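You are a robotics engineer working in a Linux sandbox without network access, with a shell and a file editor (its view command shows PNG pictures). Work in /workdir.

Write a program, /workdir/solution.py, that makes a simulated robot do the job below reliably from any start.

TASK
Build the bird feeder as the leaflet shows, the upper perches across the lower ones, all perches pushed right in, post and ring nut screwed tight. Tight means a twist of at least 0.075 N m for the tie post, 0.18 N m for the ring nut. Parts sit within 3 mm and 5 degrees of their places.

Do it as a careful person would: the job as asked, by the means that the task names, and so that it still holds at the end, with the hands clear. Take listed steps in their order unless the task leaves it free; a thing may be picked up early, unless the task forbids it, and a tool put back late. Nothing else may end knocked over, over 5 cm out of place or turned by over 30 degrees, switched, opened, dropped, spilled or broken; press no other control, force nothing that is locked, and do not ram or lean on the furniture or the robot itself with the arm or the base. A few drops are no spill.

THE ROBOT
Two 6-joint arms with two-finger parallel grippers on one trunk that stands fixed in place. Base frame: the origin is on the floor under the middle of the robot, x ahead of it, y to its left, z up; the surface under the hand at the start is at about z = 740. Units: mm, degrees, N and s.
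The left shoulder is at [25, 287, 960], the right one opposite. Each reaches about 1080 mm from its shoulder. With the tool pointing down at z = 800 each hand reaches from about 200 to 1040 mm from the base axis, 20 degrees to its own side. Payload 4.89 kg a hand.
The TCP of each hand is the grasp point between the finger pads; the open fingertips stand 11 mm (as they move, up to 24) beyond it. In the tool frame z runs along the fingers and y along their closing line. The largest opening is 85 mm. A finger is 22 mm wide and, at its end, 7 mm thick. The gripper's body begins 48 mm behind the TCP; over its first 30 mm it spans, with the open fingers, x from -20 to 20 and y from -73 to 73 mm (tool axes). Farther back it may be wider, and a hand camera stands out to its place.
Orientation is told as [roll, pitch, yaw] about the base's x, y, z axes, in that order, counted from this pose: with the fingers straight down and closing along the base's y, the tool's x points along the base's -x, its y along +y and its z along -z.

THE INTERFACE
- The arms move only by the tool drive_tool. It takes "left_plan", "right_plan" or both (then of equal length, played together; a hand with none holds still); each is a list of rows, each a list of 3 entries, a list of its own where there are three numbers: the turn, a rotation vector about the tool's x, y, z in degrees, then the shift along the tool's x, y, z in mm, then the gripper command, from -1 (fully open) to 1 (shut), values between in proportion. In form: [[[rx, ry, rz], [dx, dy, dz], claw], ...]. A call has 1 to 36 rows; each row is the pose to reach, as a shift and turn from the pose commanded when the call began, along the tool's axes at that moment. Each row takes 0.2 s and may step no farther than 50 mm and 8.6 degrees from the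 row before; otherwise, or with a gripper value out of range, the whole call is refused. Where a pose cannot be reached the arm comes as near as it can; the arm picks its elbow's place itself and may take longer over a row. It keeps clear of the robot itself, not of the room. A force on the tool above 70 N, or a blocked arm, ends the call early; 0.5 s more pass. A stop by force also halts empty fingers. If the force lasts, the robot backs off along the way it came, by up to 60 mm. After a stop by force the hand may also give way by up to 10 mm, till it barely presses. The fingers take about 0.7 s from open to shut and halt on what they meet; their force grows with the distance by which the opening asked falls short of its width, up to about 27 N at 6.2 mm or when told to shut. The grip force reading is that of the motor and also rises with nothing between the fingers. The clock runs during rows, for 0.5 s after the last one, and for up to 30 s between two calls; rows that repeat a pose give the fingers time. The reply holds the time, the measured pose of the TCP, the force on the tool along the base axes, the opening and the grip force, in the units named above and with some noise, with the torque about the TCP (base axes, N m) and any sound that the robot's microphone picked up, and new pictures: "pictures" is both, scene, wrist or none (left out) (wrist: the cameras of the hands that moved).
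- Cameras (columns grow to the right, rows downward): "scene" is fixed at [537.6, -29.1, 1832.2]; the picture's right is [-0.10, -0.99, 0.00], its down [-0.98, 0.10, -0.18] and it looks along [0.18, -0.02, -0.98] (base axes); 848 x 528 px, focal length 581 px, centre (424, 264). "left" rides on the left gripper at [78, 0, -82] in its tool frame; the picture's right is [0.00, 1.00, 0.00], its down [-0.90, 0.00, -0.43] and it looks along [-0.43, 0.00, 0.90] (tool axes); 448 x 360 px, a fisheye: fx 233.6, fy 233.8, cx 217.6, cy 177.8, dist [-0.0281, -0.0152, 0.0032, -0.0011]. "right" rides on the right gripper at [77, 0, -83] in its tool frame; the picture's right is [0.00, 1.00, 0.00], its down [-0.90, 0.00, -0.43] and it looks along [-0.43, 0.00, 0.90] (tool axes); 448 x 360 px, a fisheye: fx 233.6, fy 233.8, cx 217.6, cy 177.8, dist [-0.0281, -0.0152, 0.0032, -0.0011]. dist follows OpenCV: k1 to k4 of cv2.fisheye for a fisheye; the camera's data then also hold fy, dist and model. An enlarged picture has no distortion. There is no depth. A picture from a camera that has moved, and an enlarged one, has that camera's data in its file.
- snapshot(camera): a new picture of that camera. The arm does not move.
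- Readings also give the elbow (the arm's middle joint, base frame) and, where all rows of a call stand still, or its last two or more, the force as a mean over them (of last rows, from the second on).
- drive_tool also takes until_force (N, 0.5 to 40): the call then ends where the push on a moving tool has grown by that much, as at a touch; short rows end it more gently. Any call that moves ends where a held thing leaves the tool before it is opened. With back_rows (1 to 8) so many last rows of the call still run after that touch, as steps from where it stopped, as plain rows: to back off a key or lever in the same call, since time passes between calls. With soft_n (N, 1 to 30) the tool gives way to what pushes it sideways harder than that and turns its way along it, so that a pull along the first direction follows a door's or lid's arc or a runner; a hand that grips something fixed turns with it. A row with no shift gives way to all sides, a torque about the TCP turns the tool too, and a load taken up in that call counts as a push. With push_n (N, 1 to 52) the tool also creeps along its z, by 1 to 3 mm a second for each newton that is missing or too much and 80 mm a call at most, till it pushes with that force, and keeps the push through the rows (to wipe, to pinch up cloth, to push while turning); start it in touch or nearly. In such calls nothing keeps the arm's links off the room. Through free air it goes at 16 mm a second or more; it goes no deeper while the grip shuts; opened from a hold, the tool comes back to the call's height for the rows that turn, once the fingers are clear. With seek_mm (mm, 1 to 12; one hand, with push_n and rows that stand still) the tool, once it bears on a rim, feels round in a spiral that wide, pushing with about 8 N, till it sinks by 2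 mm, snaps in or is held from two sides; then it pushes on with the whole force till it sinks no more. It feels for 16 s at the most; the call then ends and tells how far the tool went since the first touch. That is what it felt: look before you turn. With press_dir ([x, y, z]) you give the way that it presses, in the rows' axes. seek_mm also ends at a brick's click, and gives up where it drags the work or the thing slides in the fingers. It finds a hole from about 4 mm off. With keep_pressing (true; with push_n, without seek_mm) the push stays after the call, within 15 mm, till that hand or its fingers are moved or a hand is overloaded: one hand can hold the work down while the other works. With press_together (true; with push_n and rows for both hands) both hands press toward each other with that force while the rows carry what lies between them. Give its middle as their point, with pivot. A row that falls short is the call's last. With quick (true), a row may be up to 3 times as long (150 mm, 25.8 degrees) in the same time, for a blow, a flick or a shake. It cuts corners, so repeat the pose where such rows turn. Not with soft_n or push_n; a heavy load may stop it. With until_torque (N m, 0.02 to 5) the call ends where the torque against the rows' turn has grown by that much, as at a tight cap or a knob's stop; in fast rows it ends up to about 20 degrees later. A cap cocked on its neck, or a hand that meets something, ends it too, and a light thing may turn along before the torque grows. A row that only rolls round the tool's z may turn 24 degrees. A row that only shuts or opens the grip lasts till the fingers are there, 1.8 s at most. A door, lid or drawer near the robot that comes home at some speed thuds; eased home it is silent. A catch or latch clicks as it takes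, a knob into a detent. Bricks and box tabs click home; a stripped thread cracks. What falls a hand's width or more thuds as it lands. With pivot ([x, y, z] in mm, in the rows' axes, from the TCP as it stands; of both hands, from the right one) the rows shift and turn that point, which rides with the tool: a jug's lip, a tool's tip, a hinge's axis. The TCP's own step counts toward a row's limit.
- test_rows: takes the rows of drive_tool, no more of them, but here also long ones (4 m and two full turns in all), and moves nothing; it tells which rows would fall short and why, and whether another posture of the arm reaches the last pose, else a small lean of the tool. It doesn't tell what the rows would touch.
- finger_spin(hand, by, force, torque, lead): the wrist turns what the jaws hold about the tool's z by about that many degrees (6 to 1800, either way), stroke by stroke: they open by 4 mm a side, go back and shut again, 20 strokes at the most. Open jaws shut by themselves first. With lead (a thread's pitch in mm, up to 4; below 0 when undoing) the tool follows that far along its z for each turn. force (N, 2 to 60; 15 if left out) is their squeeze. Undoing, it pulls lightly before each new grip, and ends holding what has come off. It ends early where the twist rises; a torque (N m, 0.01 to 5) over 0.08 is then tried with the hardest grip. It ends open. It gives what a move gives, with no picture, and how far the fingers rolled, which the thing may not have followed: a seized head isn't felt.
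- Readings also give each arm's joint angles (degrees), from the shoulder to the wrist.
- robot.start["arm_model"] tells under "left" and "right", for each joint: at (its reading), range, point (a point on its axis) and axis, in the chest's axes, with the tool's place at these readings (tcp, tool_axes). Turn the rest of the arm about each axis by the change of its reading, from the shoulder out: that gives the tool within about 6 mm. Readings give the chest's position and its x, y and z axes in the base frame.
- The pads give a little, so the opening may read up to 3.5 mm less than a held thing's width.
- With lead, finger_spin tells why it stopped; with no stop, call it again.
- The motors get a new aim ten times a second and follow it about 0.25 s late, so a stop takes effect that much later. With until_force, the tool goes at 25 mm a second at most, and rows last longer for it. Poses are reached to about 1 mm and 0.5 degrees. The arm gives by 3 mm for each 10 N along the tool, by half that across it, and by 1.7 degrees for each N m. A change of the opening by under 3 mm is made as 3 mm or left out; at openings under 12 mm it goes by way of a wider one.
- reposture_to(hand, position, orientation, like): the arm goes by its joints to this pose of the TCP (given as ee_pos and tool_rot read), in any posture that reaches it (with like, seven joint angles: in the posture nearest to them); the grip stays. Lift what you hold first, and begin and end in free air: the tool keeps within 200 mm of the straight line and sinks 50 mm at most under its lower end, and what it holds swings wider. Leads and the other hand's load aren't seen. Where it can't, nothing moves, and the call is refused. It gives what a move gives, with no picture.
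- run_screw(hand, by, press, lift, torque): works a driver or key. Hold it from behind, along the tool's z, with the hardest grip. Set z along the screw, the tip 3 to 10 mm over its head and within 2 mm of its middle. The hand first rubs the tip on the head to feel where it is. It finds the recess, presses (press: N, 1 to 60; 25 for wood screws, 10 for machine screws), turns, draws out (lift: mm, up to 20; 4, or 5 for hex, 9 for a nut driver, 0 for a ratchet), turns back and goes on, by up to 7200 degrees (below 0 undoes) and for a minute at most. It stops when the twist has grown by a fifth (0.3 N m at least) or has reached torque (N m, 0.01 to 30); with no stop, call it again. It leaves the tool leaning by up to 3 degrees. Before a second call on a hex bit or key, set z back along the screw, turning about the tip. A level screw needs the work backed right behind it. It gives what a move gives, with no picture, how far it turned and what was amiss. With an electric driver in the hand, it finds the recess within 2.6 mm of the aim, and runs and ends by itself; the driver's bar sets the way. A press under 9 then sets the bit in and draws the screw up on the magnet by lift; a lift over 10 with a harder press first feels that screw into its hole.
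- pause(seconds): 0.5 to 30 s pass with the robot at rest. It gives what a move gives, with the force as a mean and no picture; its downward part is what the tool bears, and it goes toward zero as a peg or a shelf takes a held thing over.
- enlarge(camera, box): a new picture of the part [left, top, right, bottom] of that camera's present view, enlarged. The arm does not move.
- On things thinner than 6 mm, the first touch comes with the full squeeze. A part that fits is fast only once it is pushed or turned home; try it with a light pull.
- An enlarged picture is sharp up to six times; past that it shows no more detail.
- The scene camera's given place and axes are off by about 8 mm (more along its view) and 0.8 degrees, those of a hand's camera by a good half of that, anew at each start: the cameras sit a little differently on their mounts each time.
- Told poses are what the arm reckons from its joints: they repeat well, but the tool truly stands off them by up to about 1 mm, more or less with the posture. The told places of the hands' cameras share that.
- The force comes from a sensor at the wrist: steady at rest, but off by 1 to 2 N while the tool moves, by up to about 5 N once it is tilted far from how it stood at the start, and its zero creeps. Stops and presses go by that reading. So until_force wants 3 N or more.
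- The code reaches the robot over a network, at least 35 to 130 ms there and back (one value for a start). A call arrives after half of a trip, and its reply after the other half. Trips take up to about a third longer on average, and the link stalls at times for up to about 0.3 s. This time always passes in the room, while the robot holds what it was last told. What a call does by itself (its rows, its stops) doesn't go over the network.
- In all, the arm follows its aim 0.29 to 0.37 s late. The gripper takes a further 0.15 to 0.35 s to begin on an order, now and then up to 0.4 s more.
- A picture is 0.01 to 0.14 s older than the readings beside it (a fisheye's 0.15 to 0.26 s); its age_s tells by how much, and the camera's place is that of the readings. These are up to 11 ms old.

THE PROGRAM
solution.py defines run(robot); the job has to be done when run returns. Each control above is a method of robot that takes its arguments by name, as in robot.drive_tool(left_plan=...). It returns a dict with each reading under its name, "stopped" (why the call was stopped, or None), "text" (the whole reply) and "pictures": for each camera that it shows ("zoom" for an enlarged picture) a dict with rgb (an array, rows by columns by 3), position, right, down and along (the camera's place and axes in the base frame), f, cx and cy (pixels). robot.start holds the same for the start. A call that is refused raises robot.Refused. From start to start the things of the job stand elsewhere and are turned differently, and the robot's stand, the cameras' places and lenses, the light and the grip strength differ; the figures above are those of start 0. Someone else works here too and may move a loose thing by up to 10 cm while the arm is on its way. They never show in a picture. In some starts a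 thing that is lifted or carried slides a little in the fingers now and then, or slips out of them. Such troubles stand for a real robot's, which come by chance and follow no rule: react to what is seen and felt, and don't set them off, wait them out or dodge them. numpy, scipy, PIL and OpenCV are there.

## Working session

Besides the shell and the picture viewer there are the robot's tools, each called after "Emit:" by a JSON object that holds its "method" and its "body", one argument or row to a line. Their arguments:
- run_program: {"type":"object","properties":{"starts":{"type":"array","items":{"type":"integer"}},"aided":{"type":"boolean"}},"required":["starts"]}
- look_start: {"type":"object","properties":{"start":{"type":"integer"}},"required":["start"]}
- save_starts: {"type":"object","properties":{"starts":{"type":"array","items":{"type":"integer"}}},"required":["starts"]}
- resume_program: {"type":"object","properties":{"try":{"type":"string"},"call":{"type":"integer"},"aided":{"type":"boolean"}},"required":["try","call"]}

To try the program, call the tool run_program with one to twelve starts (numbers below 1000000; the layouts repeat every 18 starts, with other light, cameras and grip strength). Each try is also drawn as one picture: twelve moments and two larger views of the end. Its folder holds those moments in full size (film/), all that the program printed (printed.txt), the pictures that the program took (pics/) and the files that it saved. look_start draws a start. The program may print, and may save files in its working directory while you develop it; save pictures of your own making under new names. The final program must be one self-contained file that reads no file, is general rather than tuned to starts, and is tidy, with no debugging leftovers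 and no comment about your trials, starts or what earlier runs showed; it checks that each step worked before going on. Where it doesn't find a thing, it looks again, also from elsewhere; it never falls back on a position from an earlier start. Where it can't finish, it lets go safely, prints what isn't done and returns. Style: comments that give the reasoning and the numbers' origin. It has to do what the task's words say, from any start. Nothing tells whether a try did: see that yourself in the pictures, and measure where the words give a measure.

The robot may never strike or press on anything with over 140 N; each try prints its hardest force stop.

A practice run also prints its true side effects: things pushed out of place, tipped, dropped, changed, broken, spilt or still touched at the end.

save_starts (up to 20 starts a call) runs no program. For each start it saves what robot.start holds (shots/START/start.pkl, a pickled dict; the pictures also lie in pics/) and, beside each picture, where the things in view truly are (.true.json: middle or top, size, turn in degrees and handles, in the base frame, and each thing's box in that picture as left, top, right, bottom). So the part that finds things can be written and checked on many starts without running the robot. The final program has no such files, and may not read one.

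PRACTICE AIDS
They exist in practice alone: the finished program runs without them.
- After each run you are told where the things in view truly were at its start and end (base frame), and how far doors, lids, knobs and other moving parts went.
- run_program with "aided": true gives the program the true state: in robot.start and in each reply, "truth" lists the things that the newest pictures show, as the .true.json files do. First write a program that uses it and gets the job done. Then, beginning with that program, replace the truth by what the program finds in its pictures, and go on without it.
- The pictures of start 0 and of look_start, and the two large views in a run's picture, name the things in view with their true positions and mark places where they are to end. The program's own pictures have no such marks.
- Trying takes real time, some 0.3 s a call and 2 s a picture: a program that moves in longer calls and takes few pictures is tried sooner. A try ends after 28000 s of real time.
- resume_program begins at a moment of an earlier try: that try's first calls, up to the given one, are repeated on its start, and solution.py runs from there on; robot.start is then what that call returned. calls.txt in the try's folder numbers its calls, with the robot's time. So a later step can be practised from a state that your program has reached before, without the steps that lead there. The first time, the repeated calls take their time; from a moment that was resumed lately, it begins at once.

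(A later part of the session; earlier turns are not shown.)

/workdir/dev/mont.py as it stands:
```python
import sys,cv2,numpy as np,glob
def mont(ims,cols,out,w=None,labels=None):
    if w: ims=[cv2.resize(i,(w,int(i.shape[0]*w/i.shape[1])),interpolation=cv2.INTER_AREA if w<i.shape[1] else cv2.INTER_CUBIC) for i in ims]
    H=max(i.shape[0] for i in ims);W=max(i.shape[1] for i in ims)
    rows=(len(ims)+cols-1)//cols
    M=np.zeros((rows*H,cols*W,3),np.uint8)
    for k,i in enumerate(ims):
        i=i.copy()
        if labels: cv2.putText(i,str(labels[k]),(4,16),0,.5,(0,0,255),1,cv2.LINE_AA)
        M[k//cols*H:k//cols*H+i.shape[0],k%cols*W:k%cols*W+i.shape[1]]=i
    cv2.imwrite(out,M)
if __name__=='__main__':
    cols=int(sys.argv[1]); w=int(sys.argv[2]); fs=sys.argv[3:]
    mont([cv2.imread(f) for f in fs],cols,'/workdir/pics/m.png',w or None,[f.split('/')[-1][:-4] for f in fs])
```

```bash
cd /workdir; W=210 ./lg 043_start201 2 2 | head -95
```

```text
=== 2 post call 101 sim 141s real
 plan L 9.6 z[0.7 -0. -0.7] x[-0.7 0. -0.7]
 plan L 9.6 z[0.7 -0. -0.7] x[-0.7 0. -0.7]
 #102 146s l 15 p[655.2 -10.3 819.3] r[0. -45. -0.] F[0.7 -0.5 1.3] g66.8
 #103 fit dish 0.55 n980 at [704. -11.2 753.7] moved [-0.6 -0.2 -0.4 0.1 0.1 0.1]
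 plan L 9.7 z[0.7 -0. -0.7] x[-0.7 0. -0.7]
 #104 148s l 2 p[655.8 -11.4 818.6] r[0. -45. -0.] F[0.7 -0.3 0.9] g66.8
 #105 152s l 15 {'until_force': 5} p[702.1 -11.3 773.6] r[0. -45. -0.] F[0.5 -0.6 0.6] g66.8
 #106 154s l 1 p[701.8 -11.5 773.6] r[0. -45. -0.] F[0.4 -0.3 0.4] g56.0
 plan R 4.9 z[0.5 -0. -0.9] x[-0.9 0. -0.5] z[-0.4 0.3 -0.9] x[0.7 -0.4 -0.5]
 plan R 4.9 z[0.5 -0. -0.9] x[-0.9 0. -0.5] z[-0.4 0.3 -0.9] x[0.7 -0.4 -0.5]
 #107 164s r 14 p[734.8 -343.1 918.3] r[-0. -30. -0.] F[-1.7 1.8 2.4] g85.2
 #108 166s r 1 p[734.8 -343.3 918.4] r[-0. -31. -0.] F[-1.7 1.6 2.3] g24.5
 #109 fit foot 0.55 n273 at [783.2 -343.6 789.5] moved [-1. -0.1 0.4 0.1 0.3 -0.6]
 #109 fit foot 0.54 n273 at [783.6 -343.6 789. ] moved [-0.1 0. 0. 0. -0. -0.2]
 plan R 5.0 z[0.5 -0. -0.9] x[-0.9 0. -0.5] z[-0.4 0.3 -0.9] x[0.7 -0.4 -0.5]
 #110 169s r 2 p[734.9 -343.3 919.5] r[-0. -30. -1.] F[-1.4 1.6 1.7] g24.5
 #111 173s r 16 {'until_force': 5} p[767.3 -343. 863.5] r[0. -30. -1.] F[-1.6 1.9 2.7] g24.5
 #112 174s r 1 p[767.3 -343. 863.5] r[0. -30. -1.] F[-1.8 1.9 2.6] g12.8
 #113 176s r 9 p[767.5 -342.7 908.2] r[0. -30. -1.] F[-1.9 2.3 1.1] g12.8
 plan R 0.7 z[-0.4 0.2 -0.9] x[0.7 -0.4 -0.5]
 #114 185s r 36 p[719.2 -20. 925.8] r[0. -30. 150.] F[1.7 -0.7 -1.7] g12.8
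 #115 186s r 1 p[718.1 -20.6 927.6] r[0. -30. 150.] F[1.6 -0.6 -1.8] g12.8
 #116 fit post 0.48 n46 at [704. -12.4 930.1] moved [0. 0.4 0. -0.6 0. 0.3]
 #116 fit post 0.48 n46 at [704.1 -12.3 930.1] moved [0. 0.3 0. -0.7 0. 0.2]
 #117 fit dish 0.52 n941 at [706.6 -12.2 753.8] moved [2.6 -1. 0.2 -0.1 -0.2 0. ]
 left 52.8
 #118 188s r 2 p[713.3 -32.3 927.9] r[-0. -30. 150.] F[1.9 -0.4 -1.8] g12.8
 #119 193s r 35 {'until_force': 4} p[714.4 -32. 870.1] r[-0. -30. 150.] F[1.3 -0.4 -0.1] g12.8 STOP: the force on the tool changed by as much as was asked
 left -4.8
 #120 195s r 6 p[712.8 -32.9 889.6] r[-1. -30. 150.] F[1.6 -1.1 -1.7] g12.8
 #121 fit post 0.50 n46 at [698.6 -24.9 892.4] moved [0. 0.2 -0. -0.2 0. 0. ]
 #121 fit post 0.58 n46 at [698.5 -25.1 892.5] moved [-0. 0.5 -0. -0.1 0.1 -0.1]
 #122 fit dish 0.54 n890 at [706.6 -12.2 754.1] moved [0. -0. 0.3 -0.1 -0.1 0. ]
 #123 197s r 2 p[720.6 -19.5 885.2] r[-1. -30. 150.] F[1.1 -1.1 -1.6] g12.8
 #124 200s r 13 {'until_force': 8} p[721. -20. 874.3] r[-0. -30. 150.] F[1.5 0. 0.3] g12.8 STOP: the force on the tool changed by as much as was asked
 left -0.5
 #125 202s r 1 p[719.9 -20.3 874.4] r[-0. -30. 150.] F[1.4 -0.8 -0.6] g24.0
 #126 204s r 9 p[747.7 -36.8 931. ] r[-0. -30. 150.] F[0.9 -0.6 -1.3] g24.0
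 #127 fit dish 0.59 n807 at [706.6 -12.2 753.9] moved [-0. 0.1 -0.2 0. 0. 0. ]
 #128 fit post 0.61 n128 at [706.3 -12.2 876.9] moved [-0. -0.2 -0.4 -0. 0. 0. ]
 #128 fit post 0.63 n129 at [706.2 -12.2 876.8] moved [-0.1 -0.1 -0.5 -0. 0. 0. ]
 #128 fit post 0.62 n131 at [705. -11.4 876.7] moved [-0.4 0.1 -0.7 0.4 0.6 0. ]
 plan R 0.3 z[0. -0. -1.] x[-1. -0.3 -0. ]
 #129 212s r 31 p[705.3 -12.2 1015.1] r[-0. -0. 15.] F[0. -0.1 0.4] g24.0
 #130 fit dish 0.55 n423 at [706.3 -12.2 754. ] moved [-0.3 -0.1 0.1 0. 0.1 -0.1]
 plan R 0.3 z[0. -0. -1.] x[-1. -0.3 -0. ]
 #131 214s r 2 p[706.3 -11.9 1014.7] r[-0. -0. 15.] F[0.2 0.2 0.5] g24.0
 #132 217s r 15 {'until_force': 5} p[706.5 -11.8 950.8] r[-0. -0. 15.] F[0.1 0.4 1. ] g24.0
 #133 219s r 1 p[706.5 -11.6 950.9] r[-0. -0. 15.] F[0.2 1.4 1. ] g12.8
 #134 282s r finger_spin {'hand': 'right', 'by': 1800, 'force': 20, 'torque': 0.11199999999999999, 'lead': 1} p[707.1 -11.6 947.5] r[-1. 0. -125.] F[0.1 0.5 0.5] g20.0 fingers rolled: 1040.0 strokes: 7
 #135 326s r finger_spin {'hand': 'right', 'by': 1800, 'force': 20, 'torque': 0.11199999999999999, 'lead': 1} p[706.6 -11.6 946.1] r[0. 0. 19.] F[0.4 0.1 -0.2] g20.0 fingers rolled: 383.0 strokes: 5 stopped: th
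 #136 327s r 1 p[706.6 -11.5 946.1] r[0. 0. 19.] F[0.4 0.3 -0.2] g24.0
 #137 330s r 9 p[706.7 -11.5 1011. ] r[0. 0. 19.] F[0.7 -0.1 -0.3] g24.0
 #138 331s l 1 p[702. -11.7 773.2] r[0. -45. -0.] F[0.7 -0.5 0.8] g66.8
 #139 334s l 9 p[655.8 -11.5 819.3] r[0. -45. -0.] F[0.8 -0.2 0.5] g66.8
 #140 340s l 24 p[349.6 399.5 979.9] r[0. -0. -0.] F[0.2 -0.1 0.4] g66.8
 #141 344s r 16 p[575. 16.2 951. ] r[-27. -42. 19.] F[-1. 3.6 4.4] g24.0
 #142 fit dish 0.57 n990 at [705.9 -12.4 754.2] moved [-0.4 -0.1 0.2 0. 0.1 -0. ]
 #143 fit post 0.48 n50 at [706. -12.4 873.2] moved [-0. -0.1 0. 0. 0. 0. ]
 #143 fit post 0.49 n50 at [706. -12.4 873.4] moved [-0. -0.1 0.2 0. 0. 0. ]
 #143 fit post 0.58 n40 at [706. -12.3 879.6] moved [0.2 -0.1 6.4 0. 0.2 0. ]
!!! post: the post is not tight yet
 #144 345s r pause {'seconds': 0.5} p[575. 16.2 950.9] r[-27. -42. 19.] F[-1. 3.3 4.1] g24.0
 #145 346s r pause {'seconds': 0.5} p[575. 16.2 950.9] r[-27. -42. 19.] F[-0.9 3.5 4.4] g24.0
 #146 352s r 22 p[351.6 -400.3 980.7] r[-0. -0. 0.] F[0.7 -0.2 0.5] g24.0
 #147 356s l 15 p[718.4 240.5 1148.3] r[0. -8. 0.] F[-0.2 0.3 0. ] g66.8
 #148 357s l 1 p[718.3 240.6 1148.4] r[0. -8. 0.] F[0. 0.2 0. ] g85.2
 #164 363s l 15 p[351.2 400.1 978.8] r[-0. -0. -0.] F[0.4 0.1 0.2] g85.2
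 #165 367s r 15 p[717.2 -238.3 1147.3] r[-0. -8. 0.] F[-0.3 0.1 1. ] g24.0
 #166 369s r 1 p[717.1 -238.5 1147.3] r[-0. -8. 0.] F[-0.4 0.2 1. ] g85.2
 #181 fit feeder 0.43 n428 at [704.7 -11.5 867.4] moved [-1.4 0.7 -1. -0. 0. -0.1]
 #181 fit feeder 0.60 n427 at [706.1 -12.3 868.3] moved [0.3 0. -0.1 -0. -0.1 -0. ]
 #181 fit roof 0.60 n618 at [910.9 -271.8 767.9] moved [-1.1 -0.2 0.8 0.2 -0. 0.1]
 #181 fit collar 0.49 n914 at [929.3 209.9 778.2] moved [0.1 -0.2 -0.4 0. -0. 0. ]
 #181 fit collar 0.43 n773 at [925. 395.4 775.2] moved [0.4 0.3 -0.9 0. 0. 0. ]
 #181 fit port 0.66 n466 at [753.3 206.7 763.7] moved [-0.3 -0.1 0.5 0. -0. -0. ]
 #181 fit port 0.64 n646 at [683.6 368.4 766.1] moved [-0.2 -0.3 0.4 -0. -0. -0. ]
 #181 fit port 0.68 n267 at [640.3 290.1 762. ] moved [-0.3 -0.2 0.2 0.1 0.1 -0. ]
 #181 fit port 0.54 n455 at [668.9 409.6 764. ] moved [-0.2 -0.3 0.3 -0. -0. 0.1]
 #181 fit ring nut 0.21 n232 at [662.9 -280.5 757. ] moved [0.2 -0.6 -0.5 0.1 0.2 33.7]
 #181 fit ring nut 0.26 n232 at [669.3 -285.9 757.5] moved [6.5 -4.7 0.8 -0.3 -0.4 -0.4]
 #181 fit perch 0.68 n144 at [709.4 -191.2 760.5] moved [-0.6 -0.2 0.3 0.1 0. -0. ]
 #181 fit perch 0.69 n160 at [667.5 -195.7 760.4] moved [-0.5 -0.1 -0.1 0. 0. -0. ]
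 #181 fit perch 0.67 n162 at [793.1 -182.4 760.7] moved [-0.7 -0.3 -0.2 0.1 0. -0.1]
 #181 fit perch 0.65 n160 at [751.3 -186.8 760.4] moved [-0.6 -0.3 -0.1 0.1 0. -0.1]
 #181 fit washer 0.69 n157 at [717.6 -334.1 752.2] moved [-0.6 -0.3 -0.1 0. -0.1 -0.1]
 #181 fit tube 0.66 n466 at [742.1 305.8 769.6] moved [-0.2 -0.1 -0.1 0. -0. 0. ]
 #181 fit tube 0.37 n412 at [660.4 127.2 760.5] moved [-2.3 1.5 0.1 -0. -0.1 -0. ]
 recognised ring nut 0.51 at [666.9 -281. 750.7] up [0.9 0.3 -0.3]
 #182 380s r 20 p[645.6 107.8 958.2] r[27. -42. -94.] F[0. 2.8 3.7] g85.2
 #183 fit dish 0.62 n1006 at [706.4 -12.2 753.6] moved [0.2 0.2 -0.4 0. -0.1 0.1]
 #184 fit post 0.28 n158 at [706.5 -12.2 879. ] moved [0. -0. 0. 0.1 -0.2 -0. ]
 #184 fit post 0.42 n156 at [706.5 -12.2 873.2] moved [0. 0. -5.8 0.1 -0.2 -0. ]
 #184 fit post 0.42 n160 at [704.7 -6.9 873. ] moved [0.1 -0.1 -6.2 3.6 1.1 -0. ]
```

```bash
cd /workdir; for d in runs/043_*; do echo $d $(grep '^===' $d/log.txt | tail -1) $(stat -c %y $d/log.txt | cut -c12-19); done; W=170 ./lg 043_start201 2 2 | grep -E 'fit post|spin|!!!' | sed -n '14,75p' | cut -c1-150; ls runs/043_start201/fits | grep post | head -30
```

```text
runs/043_start200 === 19 end call 636 sim 1534s real 2807s 04:13:38
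runs/043_start201 === 2 post call 101 sim 141s real 191s 04:03:11
runs/043_start202 === 18 last look at the perches call 613 sim 1554s real 2938s 04:36:31
runs/043_start203 === 19 end call 572 sim 1462s real 2738s 04:12:09
runs/043_start204 === 19 end call 575 sim 1492s real 2790s 04:13:00
runs/043_start205 === 19 end call 561 sim 1470s real 2742s 04:12:31
 #184 fit post 0.28 n158 at [706.5 -12.2 879. ] moved [0. -0. 0. 0.1 -0.2 -0. ]
 #184 fit post 0.42 n156 at [706.5 -12.2 873.2] moved [0. 0. -5.8 0.1 -0.2 -0. ]
 #184 fit post 0.42 n160 at [704.7 -6.9 873. ] moved [0.1 -0.1 -6.2 3.6 1.1 -0. ]
 #199 432s r finger_spin {'hand': 'right', 'by': 1800, 'force': 20, 'torque': 0.11199999999999999, 'lead': 1} p[706.7 -10.9 952.5] r[0. 0. 19.] F[0.4 
 #208 fit post 0.49 n50 at [706.6 -11.8 873.3] moved [-0. -0.1 -0.1 0. 0. 0. ]
 #208 fit post 0.60 n42 at [706.6 -11.8 879.9] moved [0. -0. 6.6 0. 0. 0. ]
 #208 fit post 0.61 n41 at [706. -11.7 880. ] moved [0.2 -0.1 6.6 0.1 0.5 0. ]
!!! post: the post is not tight yet
 #249 fit post 0.25 n159 at [707.2 -11.1 879.5] moved [0.1 0. 0. 0.2 -0.4 0. ]
 #249 fit post 0.39 n155 at [707.3 -11.1 873.3] moved [0.2 0.1 -6.2 0.1 -0.4 0. ]
 #249 fit post 0.42 n162 at [705.7 -6.1 872.9] moved [0.4 -0.7 -6.8 3.9 0.8 -0. ]
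 #264 545s r finger_spin {'hand': 'right', 'by': 1800, 'force': 20, 'torque': 0.11199999999999999, 'lead': 1} p[707.2 -9.6 952.2] r[-0. 0. 18.] F[0.7 
 #273 fit post 0.41 n42 at [706.5 -10.7 873.3] moved [-0. -0.2 0. -0.1 0. -0. ]
 #273 fit post 0.56 n36 at [706.5 -10.7 879.9] moved [-0. -0.2 6.7 -0.1 0. -0. ]
 #273 fit post 0.58 n36 at [706.2 -10.6 880.1] moved [0.1 -0.3 6.9 0.1 0.3 -0. ]
!!! post: the post is not tight yet
 #314 fit post 0.28 n158 at [706.8 -10.4 879.6] moved [0.1 0. -0. 0.1 -0.1 0. ]
 #314 fit post 0.39 n156 at [706.8 -10.4 873.2] moved [0.1 0. -6.5 0. -0.1 0. ]
 #314 fit post 0.40 n155 at [707.2 -11.1 873. ] moved [0.2 -0.1 -6.6 -0.3 -0.4 -0. ]
 #328 670s r finger_spin {'hand': 'right', 'by': 1800, 'force': 20, 'torque': 0.11199999999999999, 'lead': 1} p[705.5 -9.9 953.4] r[0. -0. 20.] F[0.5 
 #336 fit post 0.47 n52 at [705.7 -10.9 873.1] moved [-0. -0.1 0. 0. 0. 0. ]
 #336 fit post 0.54 n44 at [705.7 -10.9 878.9] moved [0. -0.1 5.9 0. -0. -0. ]
 #336 fit post 0.56 n43 at [705.1 -10.8 879.3] moved [0.1 -0.2 6.2 0.2 0.5 0. ]
!!! post: the post is not tight yet
 #377 fit post 0.29 n158 at [706.3 -10.9 878.9] moved [0. -0. -0. 0.1 -0.2 0. ]
 #377 fit post 0.43 n156 at [706.3 -10.9 873.3] moved [0. 0. -5.6 0.1 -0.2 0. ]
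 #377 fit post 0.41 n157 at [705.8 -9. 873. ] moved [0.3 -0.7 -6. 1.8 0.4 -0. ]
 #392 786s r finger_spin {'hand': 'right', 'by': 1800, 'force': 20, 'torque': 0.11199999999999999, 'lead': 1} p[706.4 -10. 951.2] r[0. 0. 19.] F[0.2 0
 #401 fit post 0.46 n52 at [706.4 -10.5 873.3] moved [-0. -0.1 0. 0. 0. -0. ]
 #401 fit post 0.57 n42 at [706.4 -10.5 879.4] moved [0. -0.1 6.1 -0. 0. -0. ]
 #401 fit post 0.60 n42 at [705.6 -10.4 879.5] moved [0.1 -0.2 6.3 0.2 0.6 0. ]
!!! post: the post is not tight yet
 #442 fit post 0.28 n158 at [706.8 -9.9 879. ] moved [0.1 -0. -0. 0.1 -0.2 0. ]
 #442 fit post 0.40 n156 at [706.9 -9.9 873.2] moved [0.1 0. -5.9 0. -0.2 0. ]
 #442 fit post 0.42 n160 at [704.8 -3.9 872.9] moved [0. 0.1 -6.3 3.9 1.2 -0. ]
 #456 908s r finger_spin {'hand': 'right', 'by': 1800, 'force': 20, 'torque': 0.11199999999999999, 'lead': 1} p[705.9 -10.1 952.6] r[0. -0. 19.] F[0.8
 #464 fit post 0.50 n52 at [705.9 -10.4 873.3] moved [-0. -0.1 0.1 0. -0. 0. ]
 #464 fit post 0.55 n45 at [705.9 -10.4 879.1] moved [0. -0.1 5.9 -0. 0. 0. ]
 #464 fit post 0.57 n44 at [705.3 -10.3 879.2] moved [0.1 -0.2 6. 0.2 0.5 0. ]
!!! post: the post is not tight yet
 #505 fit post 0.29 n159 at [705.9 -10. 878.7] moved [-0. -0. -0. 0.1 -0.2 0. ]
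 #505 fit post 0.42 n156 at [706. -10. 873.1] moved [-0. -0. -5.6 0.1 -0.2 -0. ]
 #505 fit post 0.43 n157 at [706.7 -11.4 873. ] moved [0.2 -0.6 -5.7 -0.5 -0.5 -0. ]
 #519 1010s r finger_spin {'hand': 'right', 'by': 1800, 'force': 20, 'torque': 0.11199999999999999, 'lead': 1} p[704.8 -10.4 952.4] r[0. -0. 19.] F[0.
 #527 fit post 0.45 n48 at [704.6 -10.3 873.4] moved [0. -0. 0.1 0. 0. 0. ]
 #527 fit post 0.56 n40 at [704.6 -10.3 879.4] moved [0. -0. 6.1 0. 0. 0. ]
 #527 fit post 0.58 n40 at [704.1 -10.2 879.6] moved [0.2 -0.1 6.3 0.1 0.5 0. ]
!!! post: the post is not tight yet
 #568 fit post 0.29 n159 at [705.1 -10.1 879. ] moved [0.1 0. -0. 0.1 -0.2 0. ]
 #568 fit post 0.44 n157 at [705.2 -10.1 873.2] moved [0.1 0.1 -5.8 0.1 -0.2 0. ]
 #568 fit post 0.43 n162 at [702.9 -3.7 872.9] moved [0.1 0.1 -6.3 4.2 1.3 -0. ]
 #582 1112s r finger_spin {'hand': 'right', 'by': 1800, 'force': 20, 'torque': 0.11199999999999999, 'lead': 1} p[703.2 -10.2 952.5] r[0. 0. 19.] F[0.5
 #590 fit post 0.48 n51 at [703.9 -11. 873.3] moved [-0. -0. 0. 0.1 -0. 0. ]
 #590 fit post 0.57 n42 at [703.9 -11. 879.8] moved [0. 0. 6.6 0. 0. 0. ]
 #590 fit post 0.60 n42 at [703.5 -10.9 880.1] moved [0.2 0. 6.8 0.1 0.4 0. ]
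!!! post: the post is not tight yet
 #631 fit post 0.28 n158 at [704.2 -10.8 879.5] moved [0. -0. 0. 0.1 -0.1 0. ]
 #631 fit post 0.42 n156 at [704.3 -10.8 873.2] moved [0. -0. -6.3 0.1 -0.2 -0. ]
 #631 fit post 0.42 n160 at [702.4 -5.2 872.9] moved [0. -0.1 -6.8 3.7 1.1 -0. ]
 #646 1233s r finger_spin {'hand': 'right', 'by': 1800, 'force': 20, 'torque': 0.11199999999999999, 'lead': 1} p[704.9 -9.4 952.3] r[0. 0. 19.] F[0.5 
 #655 fit post 0.47 n49 at [704.7 -10. 873.2] moved [-0. -0.1 0.1 0. -0. -0. ]
 #655 fit post 0.54 n41 at [704.7 -10. 879. ] moved [-0. -0.1 5.9 -0. 0. -0. ]
0116_post.jpg
0121_post.jpg
0128_post.jpg
0143_post.jpg
0184_post.jpg
0208_post.jpg
0249_post.jpg
0273_post.jpg
0314_post.jpg
0336_post.jpg
0377_post.jpg
0401_post.jpg
0442_post.jpg
0464_post.jpg
0505_post.jpg
0527_post.jpg
0568_post.jpg
0590_post.jpg
0631_post.jpg
0655_post.jpg
0696_post.jpg
0718_post.jpg
0759_post.jpg
0783_post.jpg
0824_post.jpg
0846_post.jpg
0887_post.jpg
0909_post.jpg
0950_post.jpg
0972_post.jpg
```

```bash
cd /workdir/dev; R=../runs/043_start201/fits; python3 mont.py 3 450 $R/0128_post.jpg $R/0143_post.jpg $R/0184_post.jpg $R/0208_post.jpg $R/0273_post.jpg $R/0142_dish.jpg; cd ..; W=200 ./lg 043_start202 17 18 | grep -vE 'fit (collar|port|tube|roof|washer)|plan ' | head -120 | cut -c1-170 | sed -n '28,100p'
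```

```text
 #574 1302s r 1 p[658.3 -303.7 777.1] r[-0. 15. 60.] F[-0.9 -1.4 1.1] g34.3
 #575 1305s r 9 p[666.5 -289.2 839.9] r[0. 15. 60.] F[-0.9 -1.6 0.3] g34.3
 #576 1312s r 16 p[349.6 -400.3 979.7] r[0. -0. 0.] F[0.8 -0.2 0.3] g34.3
 #577 1317s l 19 p[690.6 103.6 915.5] r[0. -60. -90.] F[0.5 0.1 0. ] g67.2
 #578 fit dish 0.48 n528 at [692.2 21.1 753.3] moved [0.3 -0.3 -0.3 -0. 0.1 0. ]
 #579 1318s l 2 p[691.6 104.5 915.8] r[-0. -60. -90.] F[0.2 0.1 -0.1] g67.2
 #580 1322s l 16 {'until_force': 5} p[692.2 47.8 883.3] r[0. -60. -90.] F[0.8 1.2 0.3] g67.2
 #581 1324s l 1 p[692.1 47.8 883.4] r[0. -60. -90.] F[0.6 1.1 0.3] g56.0
 #582 1330s r 18 p[682.7 -258.4 830.6] r[0. 30. 60.] F[-1.2 -2.4 2. ] g34.3
 #583 fit ring nut 0.24 n168 at [664.5 -287.9 759.3] moved [0.7 -1.2 3.6 1. 1. 17.7]
 #583 fit ring nut 0.28 n174 at [664.7 -287.8 758. ] moved [0.8 4. -0.2 3.5 -2.3 0.8]
 recognised ring nut 0.46 at [664.5 -288.1 756.5] up [0.9 -0. -0.3]
 #583 fit ring nut 0.46 n236 at [664.5 -288.1 756.5] moved [0. 0. -0. -0. 0. 0.4]
 #583 fit ring nut 0.45 n238 at [664.5 -288.1 756.5] moved [-0. 0. 0. 0. -0. 0.]
 #583 fit ring nut 0.45 n236 at [664.5 -288.1 756.9] moved [-0.8 0.2 0.4 0.6 -1.2 2.5]
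 #583 fit ring nut 0.33 n232 at [664.5 -287.7 758.1] moved [-0.1 0.4 -0. -0.1 0.1 0.8]
 #584 1334s r 2 p[688.4 -252.7 830.8] r[2. 33. 61.] F[-1.4 -2.3 1.8] g34.3
 #585 1338s r 15 {'until_force': 5} p[668.8 -282.6 776.5] r[3. 34. 61.] F[-1.4 -1.9 2. ] g34.3
 #586 1339s r 1 p[668.8 -282.5 776.6] r[3. 34. 61.] F[-1. -1.8 2.6] g23.4
 #587 1342s r 9 p[668.5 -282.4 821.4] r[3. 34. 61.] F[-1.1 -2.3 1.3] g23.4
 #588 1350s r 34 p[671.9 9.6 1024.8] r[-0. -75. 31.] F[-1.6 -1.9 -2.9] g23.4
 #589 fit ring nut 0.39 n226 at [688.1 20.5 1024.8] moved [1.6 -0.8 0.4 0.7 0.8 -20. ]
 #589 fit ring nut 0.30 n227 at [689.4 21. 1025.2] moved [-0.6 0.8 -0.6 -0.1 -0.1 -0. ]
 #589 fit ring nut 0.39 n226 at [688.1 20.5 1024.8] moved [1.6 -0.8 0.4 0.7 0.8 -20. ]
 #589 fit ring nut 0.39 n226 at [688.1 20.4 1024.8] moved [0.3 0.9 -1.8 -0.4 -0.6 -0.8]
 #590 fit dish 0.00 n0 at [692.2 21.1 753.3] moved [0. -0. 0. 0. 0. 0.]
 #592 1351s r 2 p[675.1 10.5 1011.9] r[3. -74. 27.] F[-1.7 -1.2 -3. ] g23.4
 #593 1354s r 12 {'until_force': 8} p[673.9 9.5 1004.6] r[3. -74. 26.] F[-4.1 -4. -1.9] g23.4 STOP: the force on the tool changed by as much as was asked
 left 1.2
 #594 1355s r 1 p[675. 10.3 1004.4] r[4. -74. 25.] F[-1.9 -1.8 -2.6] g34.3
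 #595 1358s r 9 p[621.4 -20.8 1022. ] r[4. -74. 25.] F[-1.3 -1.4 -3.1] g34.3
 #596 fit dish 0.00 n0 at [691.5 21.3 753.5] moved [0. -0. 0. 0. 0. 0.]
 #597 fit ring nut 0.46 n214 at [689.9 19.8 1004.3] moved [1.6 0.1 1. -0.1 0.2 -21.2]
 #597 fit ring nut 0.40 n214 at [691. 20.5 1004.4] moved [0.2 0.2 1.1 -0.1 -0.1 0. ]
 #597 fit ring nut 0.46 n214 at [689.9 19.8 1004.3] moved [1.6 0.1 1. -0.1 0.2 -21.2]
 #597 fit ring nut 0.40 n214 at [691.2 20.6 1004.5] moved [0.1 0.2 1.1 -0.1 -0.1 0. ]
 #597 fit ring nut 0.46 n214 at [689.9 19.8 1004.3] moved [1.6 0.1 1. -0.1 0.2 -21.2]
 #597 fit ring nut 0.47 n214 at [689.7 19.8 1004.3] moved [1.5 1. 0.9 -0.2 0.2 -0.2]
 #598 1364s r 22 p[690.4 20.8 1075.7] r[-0. -0. 30.] F[-0.1 -1.3 0. ] g33.9
 #600 1365s r 2 p[689.3 18.9 1077.5] r[0. 0. 30.] F[-0.1 -1. -0.3] g34.3
 #601 1369s r 16 {'until_force': 5} p[689.7 19.6 1012.2] r[-0. -0. 30.] F[0.1 -1. 0.8] g33.9
 #602 1370s r 1 p[689.9 19.3 1012.2] r[-0. -0. 30.] F[0.8 -2.7 0.9] g23.4
 #603 1434s r finger_spin {'hand': 'right', 'by': 1800, 'force': 20, 'torque': 0.238, 'lead': 1} p[691. 19.7 1010.2] r[0. -0. -130.] F[-0.1 -0.9 0.1] g35.3 fingers rolled
 #604 1496s r finger_spin {'hand': 'right', 'by': 1800, 'force': 20, 'torque': 0.238, 'lead': 1} p[691.2 19.1 1008.1] r[0. -1. -130.] F[-0.7 -0.9 -0.4] g35.3 fingers roll
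 #605 1538s r finger_spin {'hand': 'right', 'by': 1800, 'force': 20, 'torque': 0.238, 'lead': 1} p[690.6 20.1 1007.7] r[-1. -0. -72.] F[-0.5 -0.5 -0.6] g35.3 fingers roll
 #606 1538s r 1 p[690.5 20.2 1007.7] r[-1. -0. -72.] F[-0.7 -0.7 -0.7] g35.3
 #607 1541s r 9 p[691.2 20.4 1072.9] r[-1. -0. -72.] F[-0.3 -0.9 -0.2] g35.3
 #608 1542s l 1 p[692.1 47.6 883.1] r[0. -60. -90.] F[0.5 0. 0. ] g67.2
 #609 1545s l 9 p[691.9 103.6 916. ] r[0. -60. -90.] F[0.7 -0.6 -0.4] g67.2
 #610 1550s r 22 p[348.3 -398.2 979.7] r[0. -0. -0.] F[0. -1.4 0.2] g35.3
 #611 1554s l 15 p[690.1 89.5 1056.6] r[-27. -42. -56.] F[0.4 -0.1 -0.1] g66.8
 #612 fit dish 0.46 n492 at [692.2 21.7 753.9] moved [1.8 1.7 -1.2 -0. 0. -0.1]
 #613 fit ring nut 0.56 n213 at [691.8 20.2 998.5] moved [-0.5 1.2 -0.8 0.5 -0.3 44.2]
 #613 fit ring nut 0.51 n215 at [691.6 21.1 998.8] moved [-0.3 0.1 -0.5 0.1 -0. -0.2]
 #613 fit ring nut 0.56 n213 at [691.8 20.2 998.5] moved [-0.5 1.2 -0.8 0.5 -0.3 44.2]
 #613 fit ring nut 0.51 n215 at [691.7 21. 998.8] moved [-0.4 0.2 -0.5 0.1 -0. -0.1]
 #613 fit ring nut 0.56 n213 at [691.8 20.2 998.5] moved [-0.5 1.2 -0.8 0.5 -0.3 44.2]
 #613 fit ring nut 0.56 n207 at [691.8 20.1 998.5] moved [-0.5 1.1 -0.8 0.7 -0.1 0. ]
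=== 18 last look at the perches call 613 sim 1554s real
 #614 1558s l 8 p[764.2 168.7 944. ] r[-22. -19. -68.] F[-0.3 -0.7 0.1] g66.8
 #615 fit dish 0.52 n542 at [691.7 20.7 753.5] moved [-0.5 -1.1 -0.4 -0. 0.1 -0.1]
 #616 fit perch 0.46 n90 at [740.8 20.6 773.6] moved [-0.1 -0.3 -0.3 -0. -0.4 0.4]
 #616 fit perch 0.53 n90 at [741.6 20.6 773.6] moved [-1. -0.3 -0.3 -0. -0.4 0.4]
 #616 fit perch 0.53 n91 at [741.6 21.2 774.1] moved [-1. -0.8 0.2 -0. -0.5 0.3]
 #617 1561s l 9 p[634.2 156.1 851.9] r[-27. -42. -57.] F[1. 0.5 0.1] g66.8
 #618 fit dish 0.45 n684 at [691.9 20.7 753.4] moved [0.2 0.1 -0.1 -0.1 0. -0. ]
 #619 fit perch 0.50 n124 at [643. 21.1 773.7] moved [-0.1 -0.1 0. -0. 0.1 -0.3]
 #619 fit perch 0.49 n124 at [643. 21.1 773.7] moved [-0.1 -0.1 0. -0. 0.1 -0.3]
 #619 fit perch 0.52 n123 at [643.1 22.9 774.4] moved [-0.2 -1.9 0.7 -0. -0.1 -0.3]
 #620 1568s l 25 p[559.8 68.3 944.5] r[-0. -45. 1.] F[1. 2. -1.2] g66.8
 #621 fit dish 0.47 n685 at [690.6 20.5 753.5] moved [-1.3 -0.3 0.1 0.1 0.1 0. ]
 #622 fit perch 0.53 n106 at [691.1 69.2 862.4] moved [-0.1 0. 0.5 -0.1 -0. 0.3]
 #622 fit perch 0.53 n106 at [691.1 69.3 862.4] moved [-0.1 -0. 0.5 -0.1 -0. 0.3]
```

View /workdir/pics/m.png

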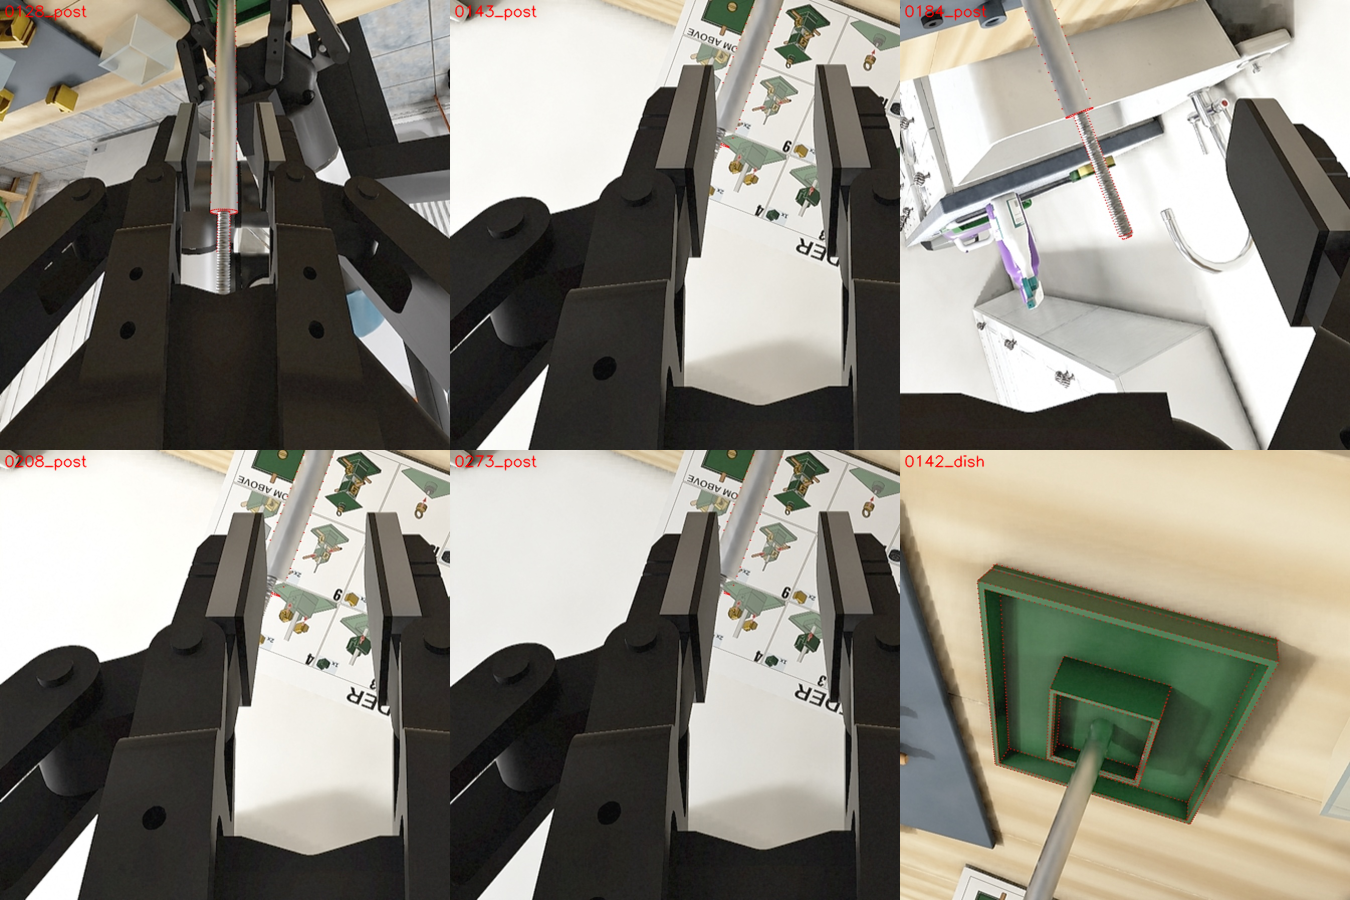

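```bash
cd /workdir; W=175 ./lg 043_start202 13 13 | grep -v 'plan ' | tail -42; echo ....; W=175 ./lg 043_start202 18 18 | sed -n '15,40p'
```

```text
 #449 1025s l 9 p[686.7 12.6 1010.8] r[0. 0. -165.] F[-1.3 0. -0.5] g23.4
 #450 fit dish 0.44 n437 at [690.6 15.3 754.2] moved [2. 2.7 0.2 -0. 0. -0.4]
 #451 1030s l 23 p[691.4 65.7 933. ] r[0. -45. -91.] F[-0.2 0.1 0.1] g23.4
 #452 1032s l 1 p[691.3 65.6 932.8] r[0. -45. -90.] F[0.4 0. 0. ] g66.8
 #453 fit dish 0.54 n550 at [690.6 16. 753.9] moved [-0. 0.7 -0.2 0.1 -0.1 0. ]
 #454 1034s l 2 p[690.3 65.7 932.1] r[0. -45. -90.] F[0.5 -0.2 0.1] g66.8
 #455 1037s l 15 {'until_force': 5} p[690.7 20. 886.1] r[0. -45. -90.] F[0.2 0.9 0.8] g66.8
 #456 1039s l 1 p[690.6 20.1 886.2] r[0. -45. -90.] F[0.1 0.7 0.5] g56.0
 #457 1046s r 19 p[788. -206.4 839.8] r[0. -18. 90.] F[0.4 0. 0.3] g22.4
 #458 fit perch 0.57 n156 at [786.2 -173.5 762.6] moved [-1.3 -1.1 1. -3.6 0. -1.1]
 #458 fit perch 0.57 n156 at [786.2 -172.7 761.9] moved [0. -0. -0. -0.1 0. -0. ]
 #458 fit perch 0.26 n156 at [785.9 -164.1 754.9] moved [-0.4 1.1 0. 0. 0. -0. ]
 #458 fit perch 0.28 n158 at [785.7 -153.8 745.9] moved [-0.8 1.9 0.1 0. -0. -0.1]
 #459 1048s r 2 p[785.8 -204. 842.9] r[0. -15. 90.] F[0.3 0.1 -0.7] g22.4
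 #460 1052s r 16 {'until_force': 5} p[785.3 -186.1 778.6] r[0. -15. 89.] F[0.2 0.2 0.1] g22.4
 #461 1053s r 1 p[785.3 -186.1 778.7] r[0. -15. 89.] F[0.6 0.2 -0.1] g11.5
 #462 1056s r 9 p[786. -186.3 823.8] r[0. -15. 89.] F[0.4 0.4 -0.9] g11.5
 #463 1058s r 9 p[689. -75.7 879.6] r[0. -15. 89.] F[0.2 -0.2 -0.2] g11.5
 #464 fit perch 0.03 n132 at [689.9 -62.3 862.9] moved [-0.1 0. -0.1 0. -0.1 0. ]
 #464 fit perch 0.28 n116 at [687.9 -63.6 858.2] moved [0.6 2. 2.5 -1.2 11.5 1.4]
 #465 fit dish 0.48 n564 at [688.2 14.3 754.2] moved [-2.4 -1.7 0.2 0. 0.2 -0.2]
 #466 1060s r 3 p[688.9 -71.4 882.8] r[-2. -26. 91.] F[0.6 0.5 -0.7] g11.5
 #467 1062s r 19 {'until_force': 6} p[689.2 -66.5 882.9] r[-2. -27. 91.] F[0.1 0. 0.1] g11.5 STOP: the force on the tool changed by as much as was asked
 left 15.3
 #468 1064s r 5 {'until_force': 10} p[688. -73.2 881.4] r[-2. -26. 91.] F[0.1 1.3 -0.8] g11.5
 #469 fit perch 0.23 n116 at [687.5 -57.1 862.8] moved [0.1 -0.2 0.1 0. -0.1 -0. ]
 #469 fit perch 0.23 n117 at [687.5 -56.5 863.1] moved [-0.3 -0.2 0.2 0.1 -1.4 -0.2]
 #470 fit dish 0.46 n541 at [688.1 14. 754.3] moved [-0.2 -0.3 0.1 0.1 0.1 0. ]
 #471 1066s r 2 p[689.2 -72.5 882. ] r[-2. -26. 91.] F[0.1 0.5 -0.8] g11.5
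 #472 1068s r 19 {'until_force': 6} p[689. -66.7 882.1] r[-2. -26. 91.] F[0.4 -0.4 -0.4] g11.5 STOP: the force on the tool changed by as much as was asked
 left 15.1
 #473 1076s r 2 {'push_n': 10, 'seek_mm': 2, 'press_dir': [-0.8969552236784727, -0.015598959987381679, 0.4418461261154311]} p[689.7 -48.7 886.7] r[-1. -27. 91.] F[-0.2 -1.1 -0
 left -3.1
 #474 1078s r 19 {'until_force': 12} p[690.4 -45.3 886.9] r[-1. -27. 91.] F[-0.3 -0.6 -0.8] g11.5 STOP: the force on the tool changed by as much as was asked
 #475 1080s r 1 p[689.6 -45.4 886.9] r[-1. -27. 91.] F[0. 0.4 -0.6] g22.4
 #476 1082s r 9 p[689.5 -74.6 944.4] r[-1. -27. 91.] F[1. 0.6 -1.1] g22.4
 #477 1083s l 1 p[692. 28. 887.] r[0. -44. -90.] F[-0.2 0.6 0.4] g66.8
 #478 1086s l 9 p[691.8 73.4 933.2] r[0. -44. -90.] F[0.3 0.2 -0.1] g66.8
 #479 fit dish 0.50 n550 at [689.2 19.4 754. ] moved [1.1 5.4 -0.2 -0.1 0. 0.4]
 #480 fit perch 0.27 n120 at [688.6 -29.1 862.9] moved [1. -0.7 0.6 2.3 -0.1 -0.5]
 #480 fit perch 0.27 n116 at [688.8 -27.1 862.3] moved [0.7 -2.7 0.1 0.3 -0.1 -1. ]
 #480 fit perch 0.34 n110 at [688.2 -29.8 865.5] moved [1.4 -0. 3.2 -0.5 0. 0.2]
....
 #622 fit perch 0.53 n106 at [691.1 69.3 862.4] moved [-0.1 -0. 0.5 -0.1 -0. 0.3]
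 #622 fit perch 0.56 n104 at [690.4 69.2 862.7] moved [0.6 0. 0.8 -0.2 -0. 0.8]
 #623 1573s l 17 p[350.1 399.9 981.3] r[0. -0. 0.] F[-0.8 0.2 -0.9] g67.2
 #624 1578s r 18 p[492.5 -29.7 966. ] r[-0. -45. 0.] F[-1.7 -3.1 -2.5] g35.3
 #625 fit dish 0.41 n700 at [689.2 19.5 753.2] moved [-1.4 -1. -0.3 -0. 0.2 -0.1]
 #626 fit perch 0.12 n113 at [689.1 -30. 861.1] moved [0.1 0.3 -0.3 -0.1 -0. -0.1]
 #626 fit perch 0.13 n113 at [689.1 -30.2 861.1] moved [0.1 0.5 -0.3 -0.2 -0. -0. ]
 #626 fit perch 0.30 n116 at [688. -31.9 855.5] moved [1.1 2.3 -6. 2.4 0. 0.5]
 #627 1580s r 7 p[555.9 -30.6 1040.8] r[0. -20. 0.] F[-1. -1.9 -1.9] g35.3
 #628 fit dish 0.45 n671 at [690.3 19.4 752.7] moved [1.1 -0.1 -0.4 -0.1 -0.1 -0.1]
 #629 fit perch 0.01 n91 at [690.1 -29.6 861.1] moved [-0. 0. 0. 0.1 0. 0.1]
 #629 fit perch 0.11 n95 at [690.1 -31.9 861.2] moved [-0.1 2.3 0.1 0.2 0. 0.1]
 #629 fit perch 0.30 n128 at [682.8 -28.7 842.7] moved [7.2 -0.9 -18.4 -0. -0. 2.4]
 #630 1584s r 7 p[492.3 -29.8 967.2] r[0. -45. 0.] F[-1.5 -2.2 -2.3] g35.3
 #631 fit dish 0.41 n690 at [689.6 19.1 753.2] moved [-0.7 -0.3 0.5 0.1 0.1 0. ]
 #632 fit perch 0.11 n113 at [689.6 -30.2 861.3] moved [0. 0.2 -0.2 -0.1 0. 0.1]
 #632 fit perch 0.12 n113 at [689.5 -30.8 861.4] moved [0.1 0.7 -0.1 -0.1 -0. -0.2]
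 #632 fit perch 0.35 n131 at [689.6 -30.2 859.8] moved [0. 0.2 -1.6 1.5 0.1 3.2]
!!! last look at the perches: the perch is not in its place
 #633 1585s r pause {'seconds': 0.5} p[492.5 -29.9 967.3] r[0. -45. 0.] F[-1.6 -2.5 -1.9] g35.3
 #634 1586s r pause {'seconds': 0.5} p[492.5 -29.9 967.3] r[0. -45. 0.] F[-2. -2.2 -2.3] g35.3
 #635 1591s r 18 p[349.1 -398.8 980.2] r[-0. -0. -0.] F[-0.1 -0.7 -0.4] g35.3
 #636 1594s l 15 p[720.5 238.6 1148.2] r[-0. -8. 0.] F[-0.8 1.1 -0.6] g66.8
 #637 1596s l 1 p[720.4 238.7 1148.2] r[-0. -8. 0.] F[-0.7 1.2 -0.8] g85.0
 #653 1601s l 15 p[349.9 401. 980.6] r[-0. -0. -0.] F[0. 0.8 -0.3] g84.7
 #654 1605s r 15 p[720.9 -238.5 1147.8] r[-0. -8. 0.] F[-1.2 -1.9 -1. ] g35.3
```

View /workdir/runs/043_start202/film.png

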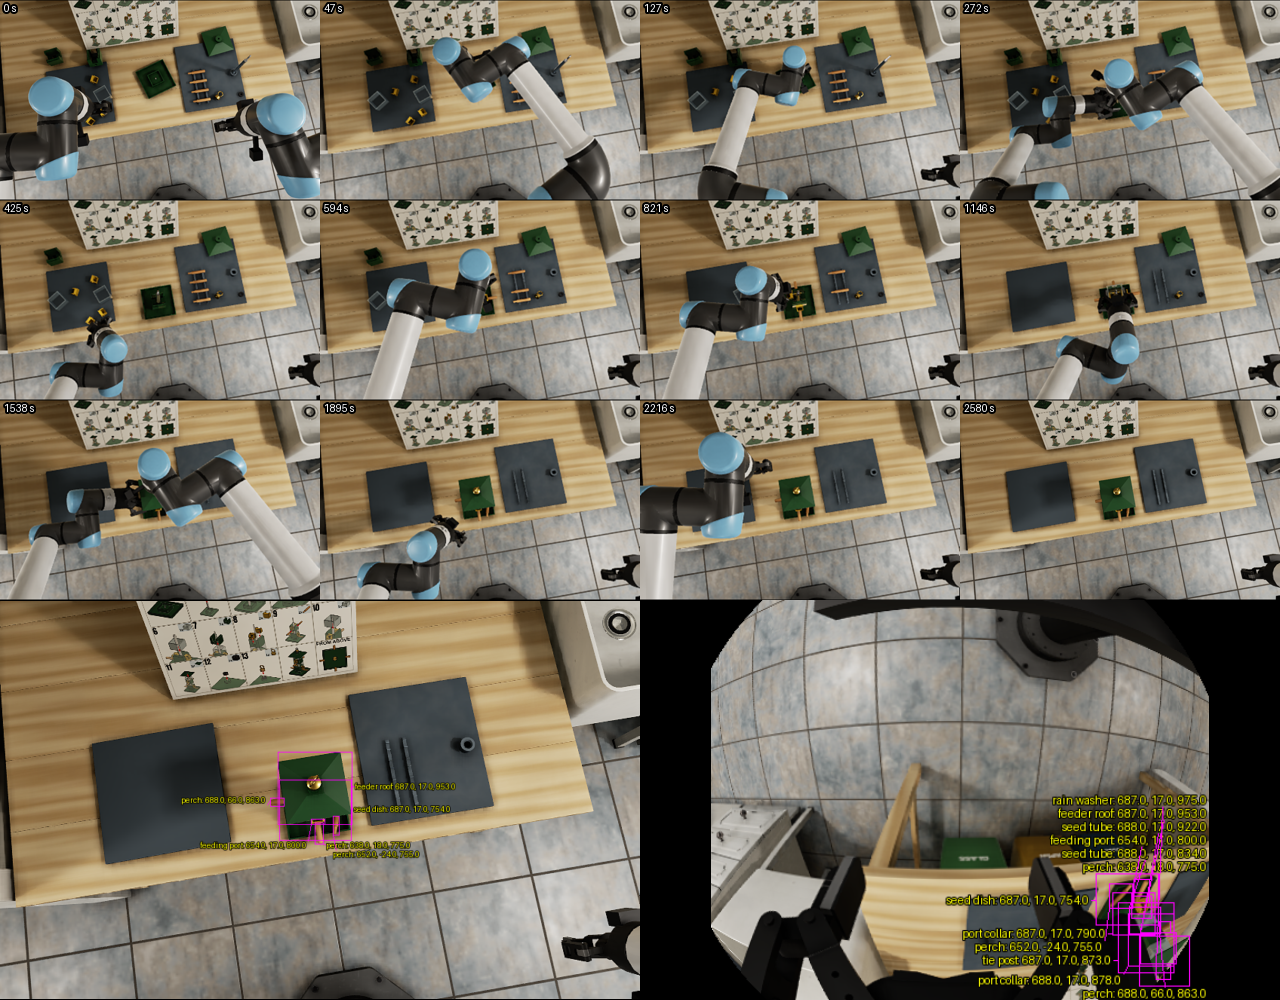

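```bash
cd /workdir/dev; R=../runs/043_start202/fits; ls $R | awk -F_ '$1>=480 && $1<=640' | tr '\n' ' ' | cut -c1-1200; python3 mont.py 3 450 $R/0458_perch.jpg $R/0464_perch.jpg $R/0469_perch.jpg $R/0470_dish.jpg $R/0479_dish.jpg $R/0480_perch.jpg; cd ..;  W=260 ./lg 043_start202 13 13 | grep -E '#473' | cut -c150-; grep -E '#473' runs/043_start202/log.txt | cut -c200-
```

```text
0480_perch.jpg 0483_tube.jpg 0489_tube.jpg 0490_dish.jpg 0492_post.jpg 0495_tube.jpg 0496_collar.jpg 0500_tube.jpg 0501_collar.jpg 0506_tube.jpg 0507_collar.jpg 0512_dish.jpg 0513_tube.jpg 0517_roof.jpg 0523_roof.jpg 0524_dish.jpg 0526_post.jpg 0529_roof.jpg 0530_dish.jpg 0535_dish.jpg 0536_roof.jpg 0539_washer.jpg 0541_washer.jpg 0547_washer.jpg 0548_roof.jpg 0549_roof.jpg 0554_roof.jpg 0555_washer.jpg 0558_dish.jpg 0564_ringnut.jpg 0578_dish.jpg 0583_ringnut.jpg 0589_ringnut.jpg 0590_dish.jpg 0591_washer.jpg 0596_dish.jpg 0597_ringnut.jpg 0599_roof.jpg 0612_dish.jpg 0613_ringnut.jpg 0615_dish.jpg 0616_perch.jpg 0618_dish.jpg 0619_perch.jpg 0621_dish.jpg 0622_perch.jpg 0625_dish.jpg 0626_perch.jpg 0628_dish.jpg 0629_perch.jpg 0631_dish.jpg 0632_perch.jpg 
. -27. 91.] F[-0.2 -1.1 -0.4] g11.5 the right tool went since the first touch: [0.5, 17.2, 4.2] STOP: it sank a
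ool went since the first touch: [0.5, 17.2, 4.2] stopped in row 2 (right hand): it sank and bears again, or is held from two sides
```

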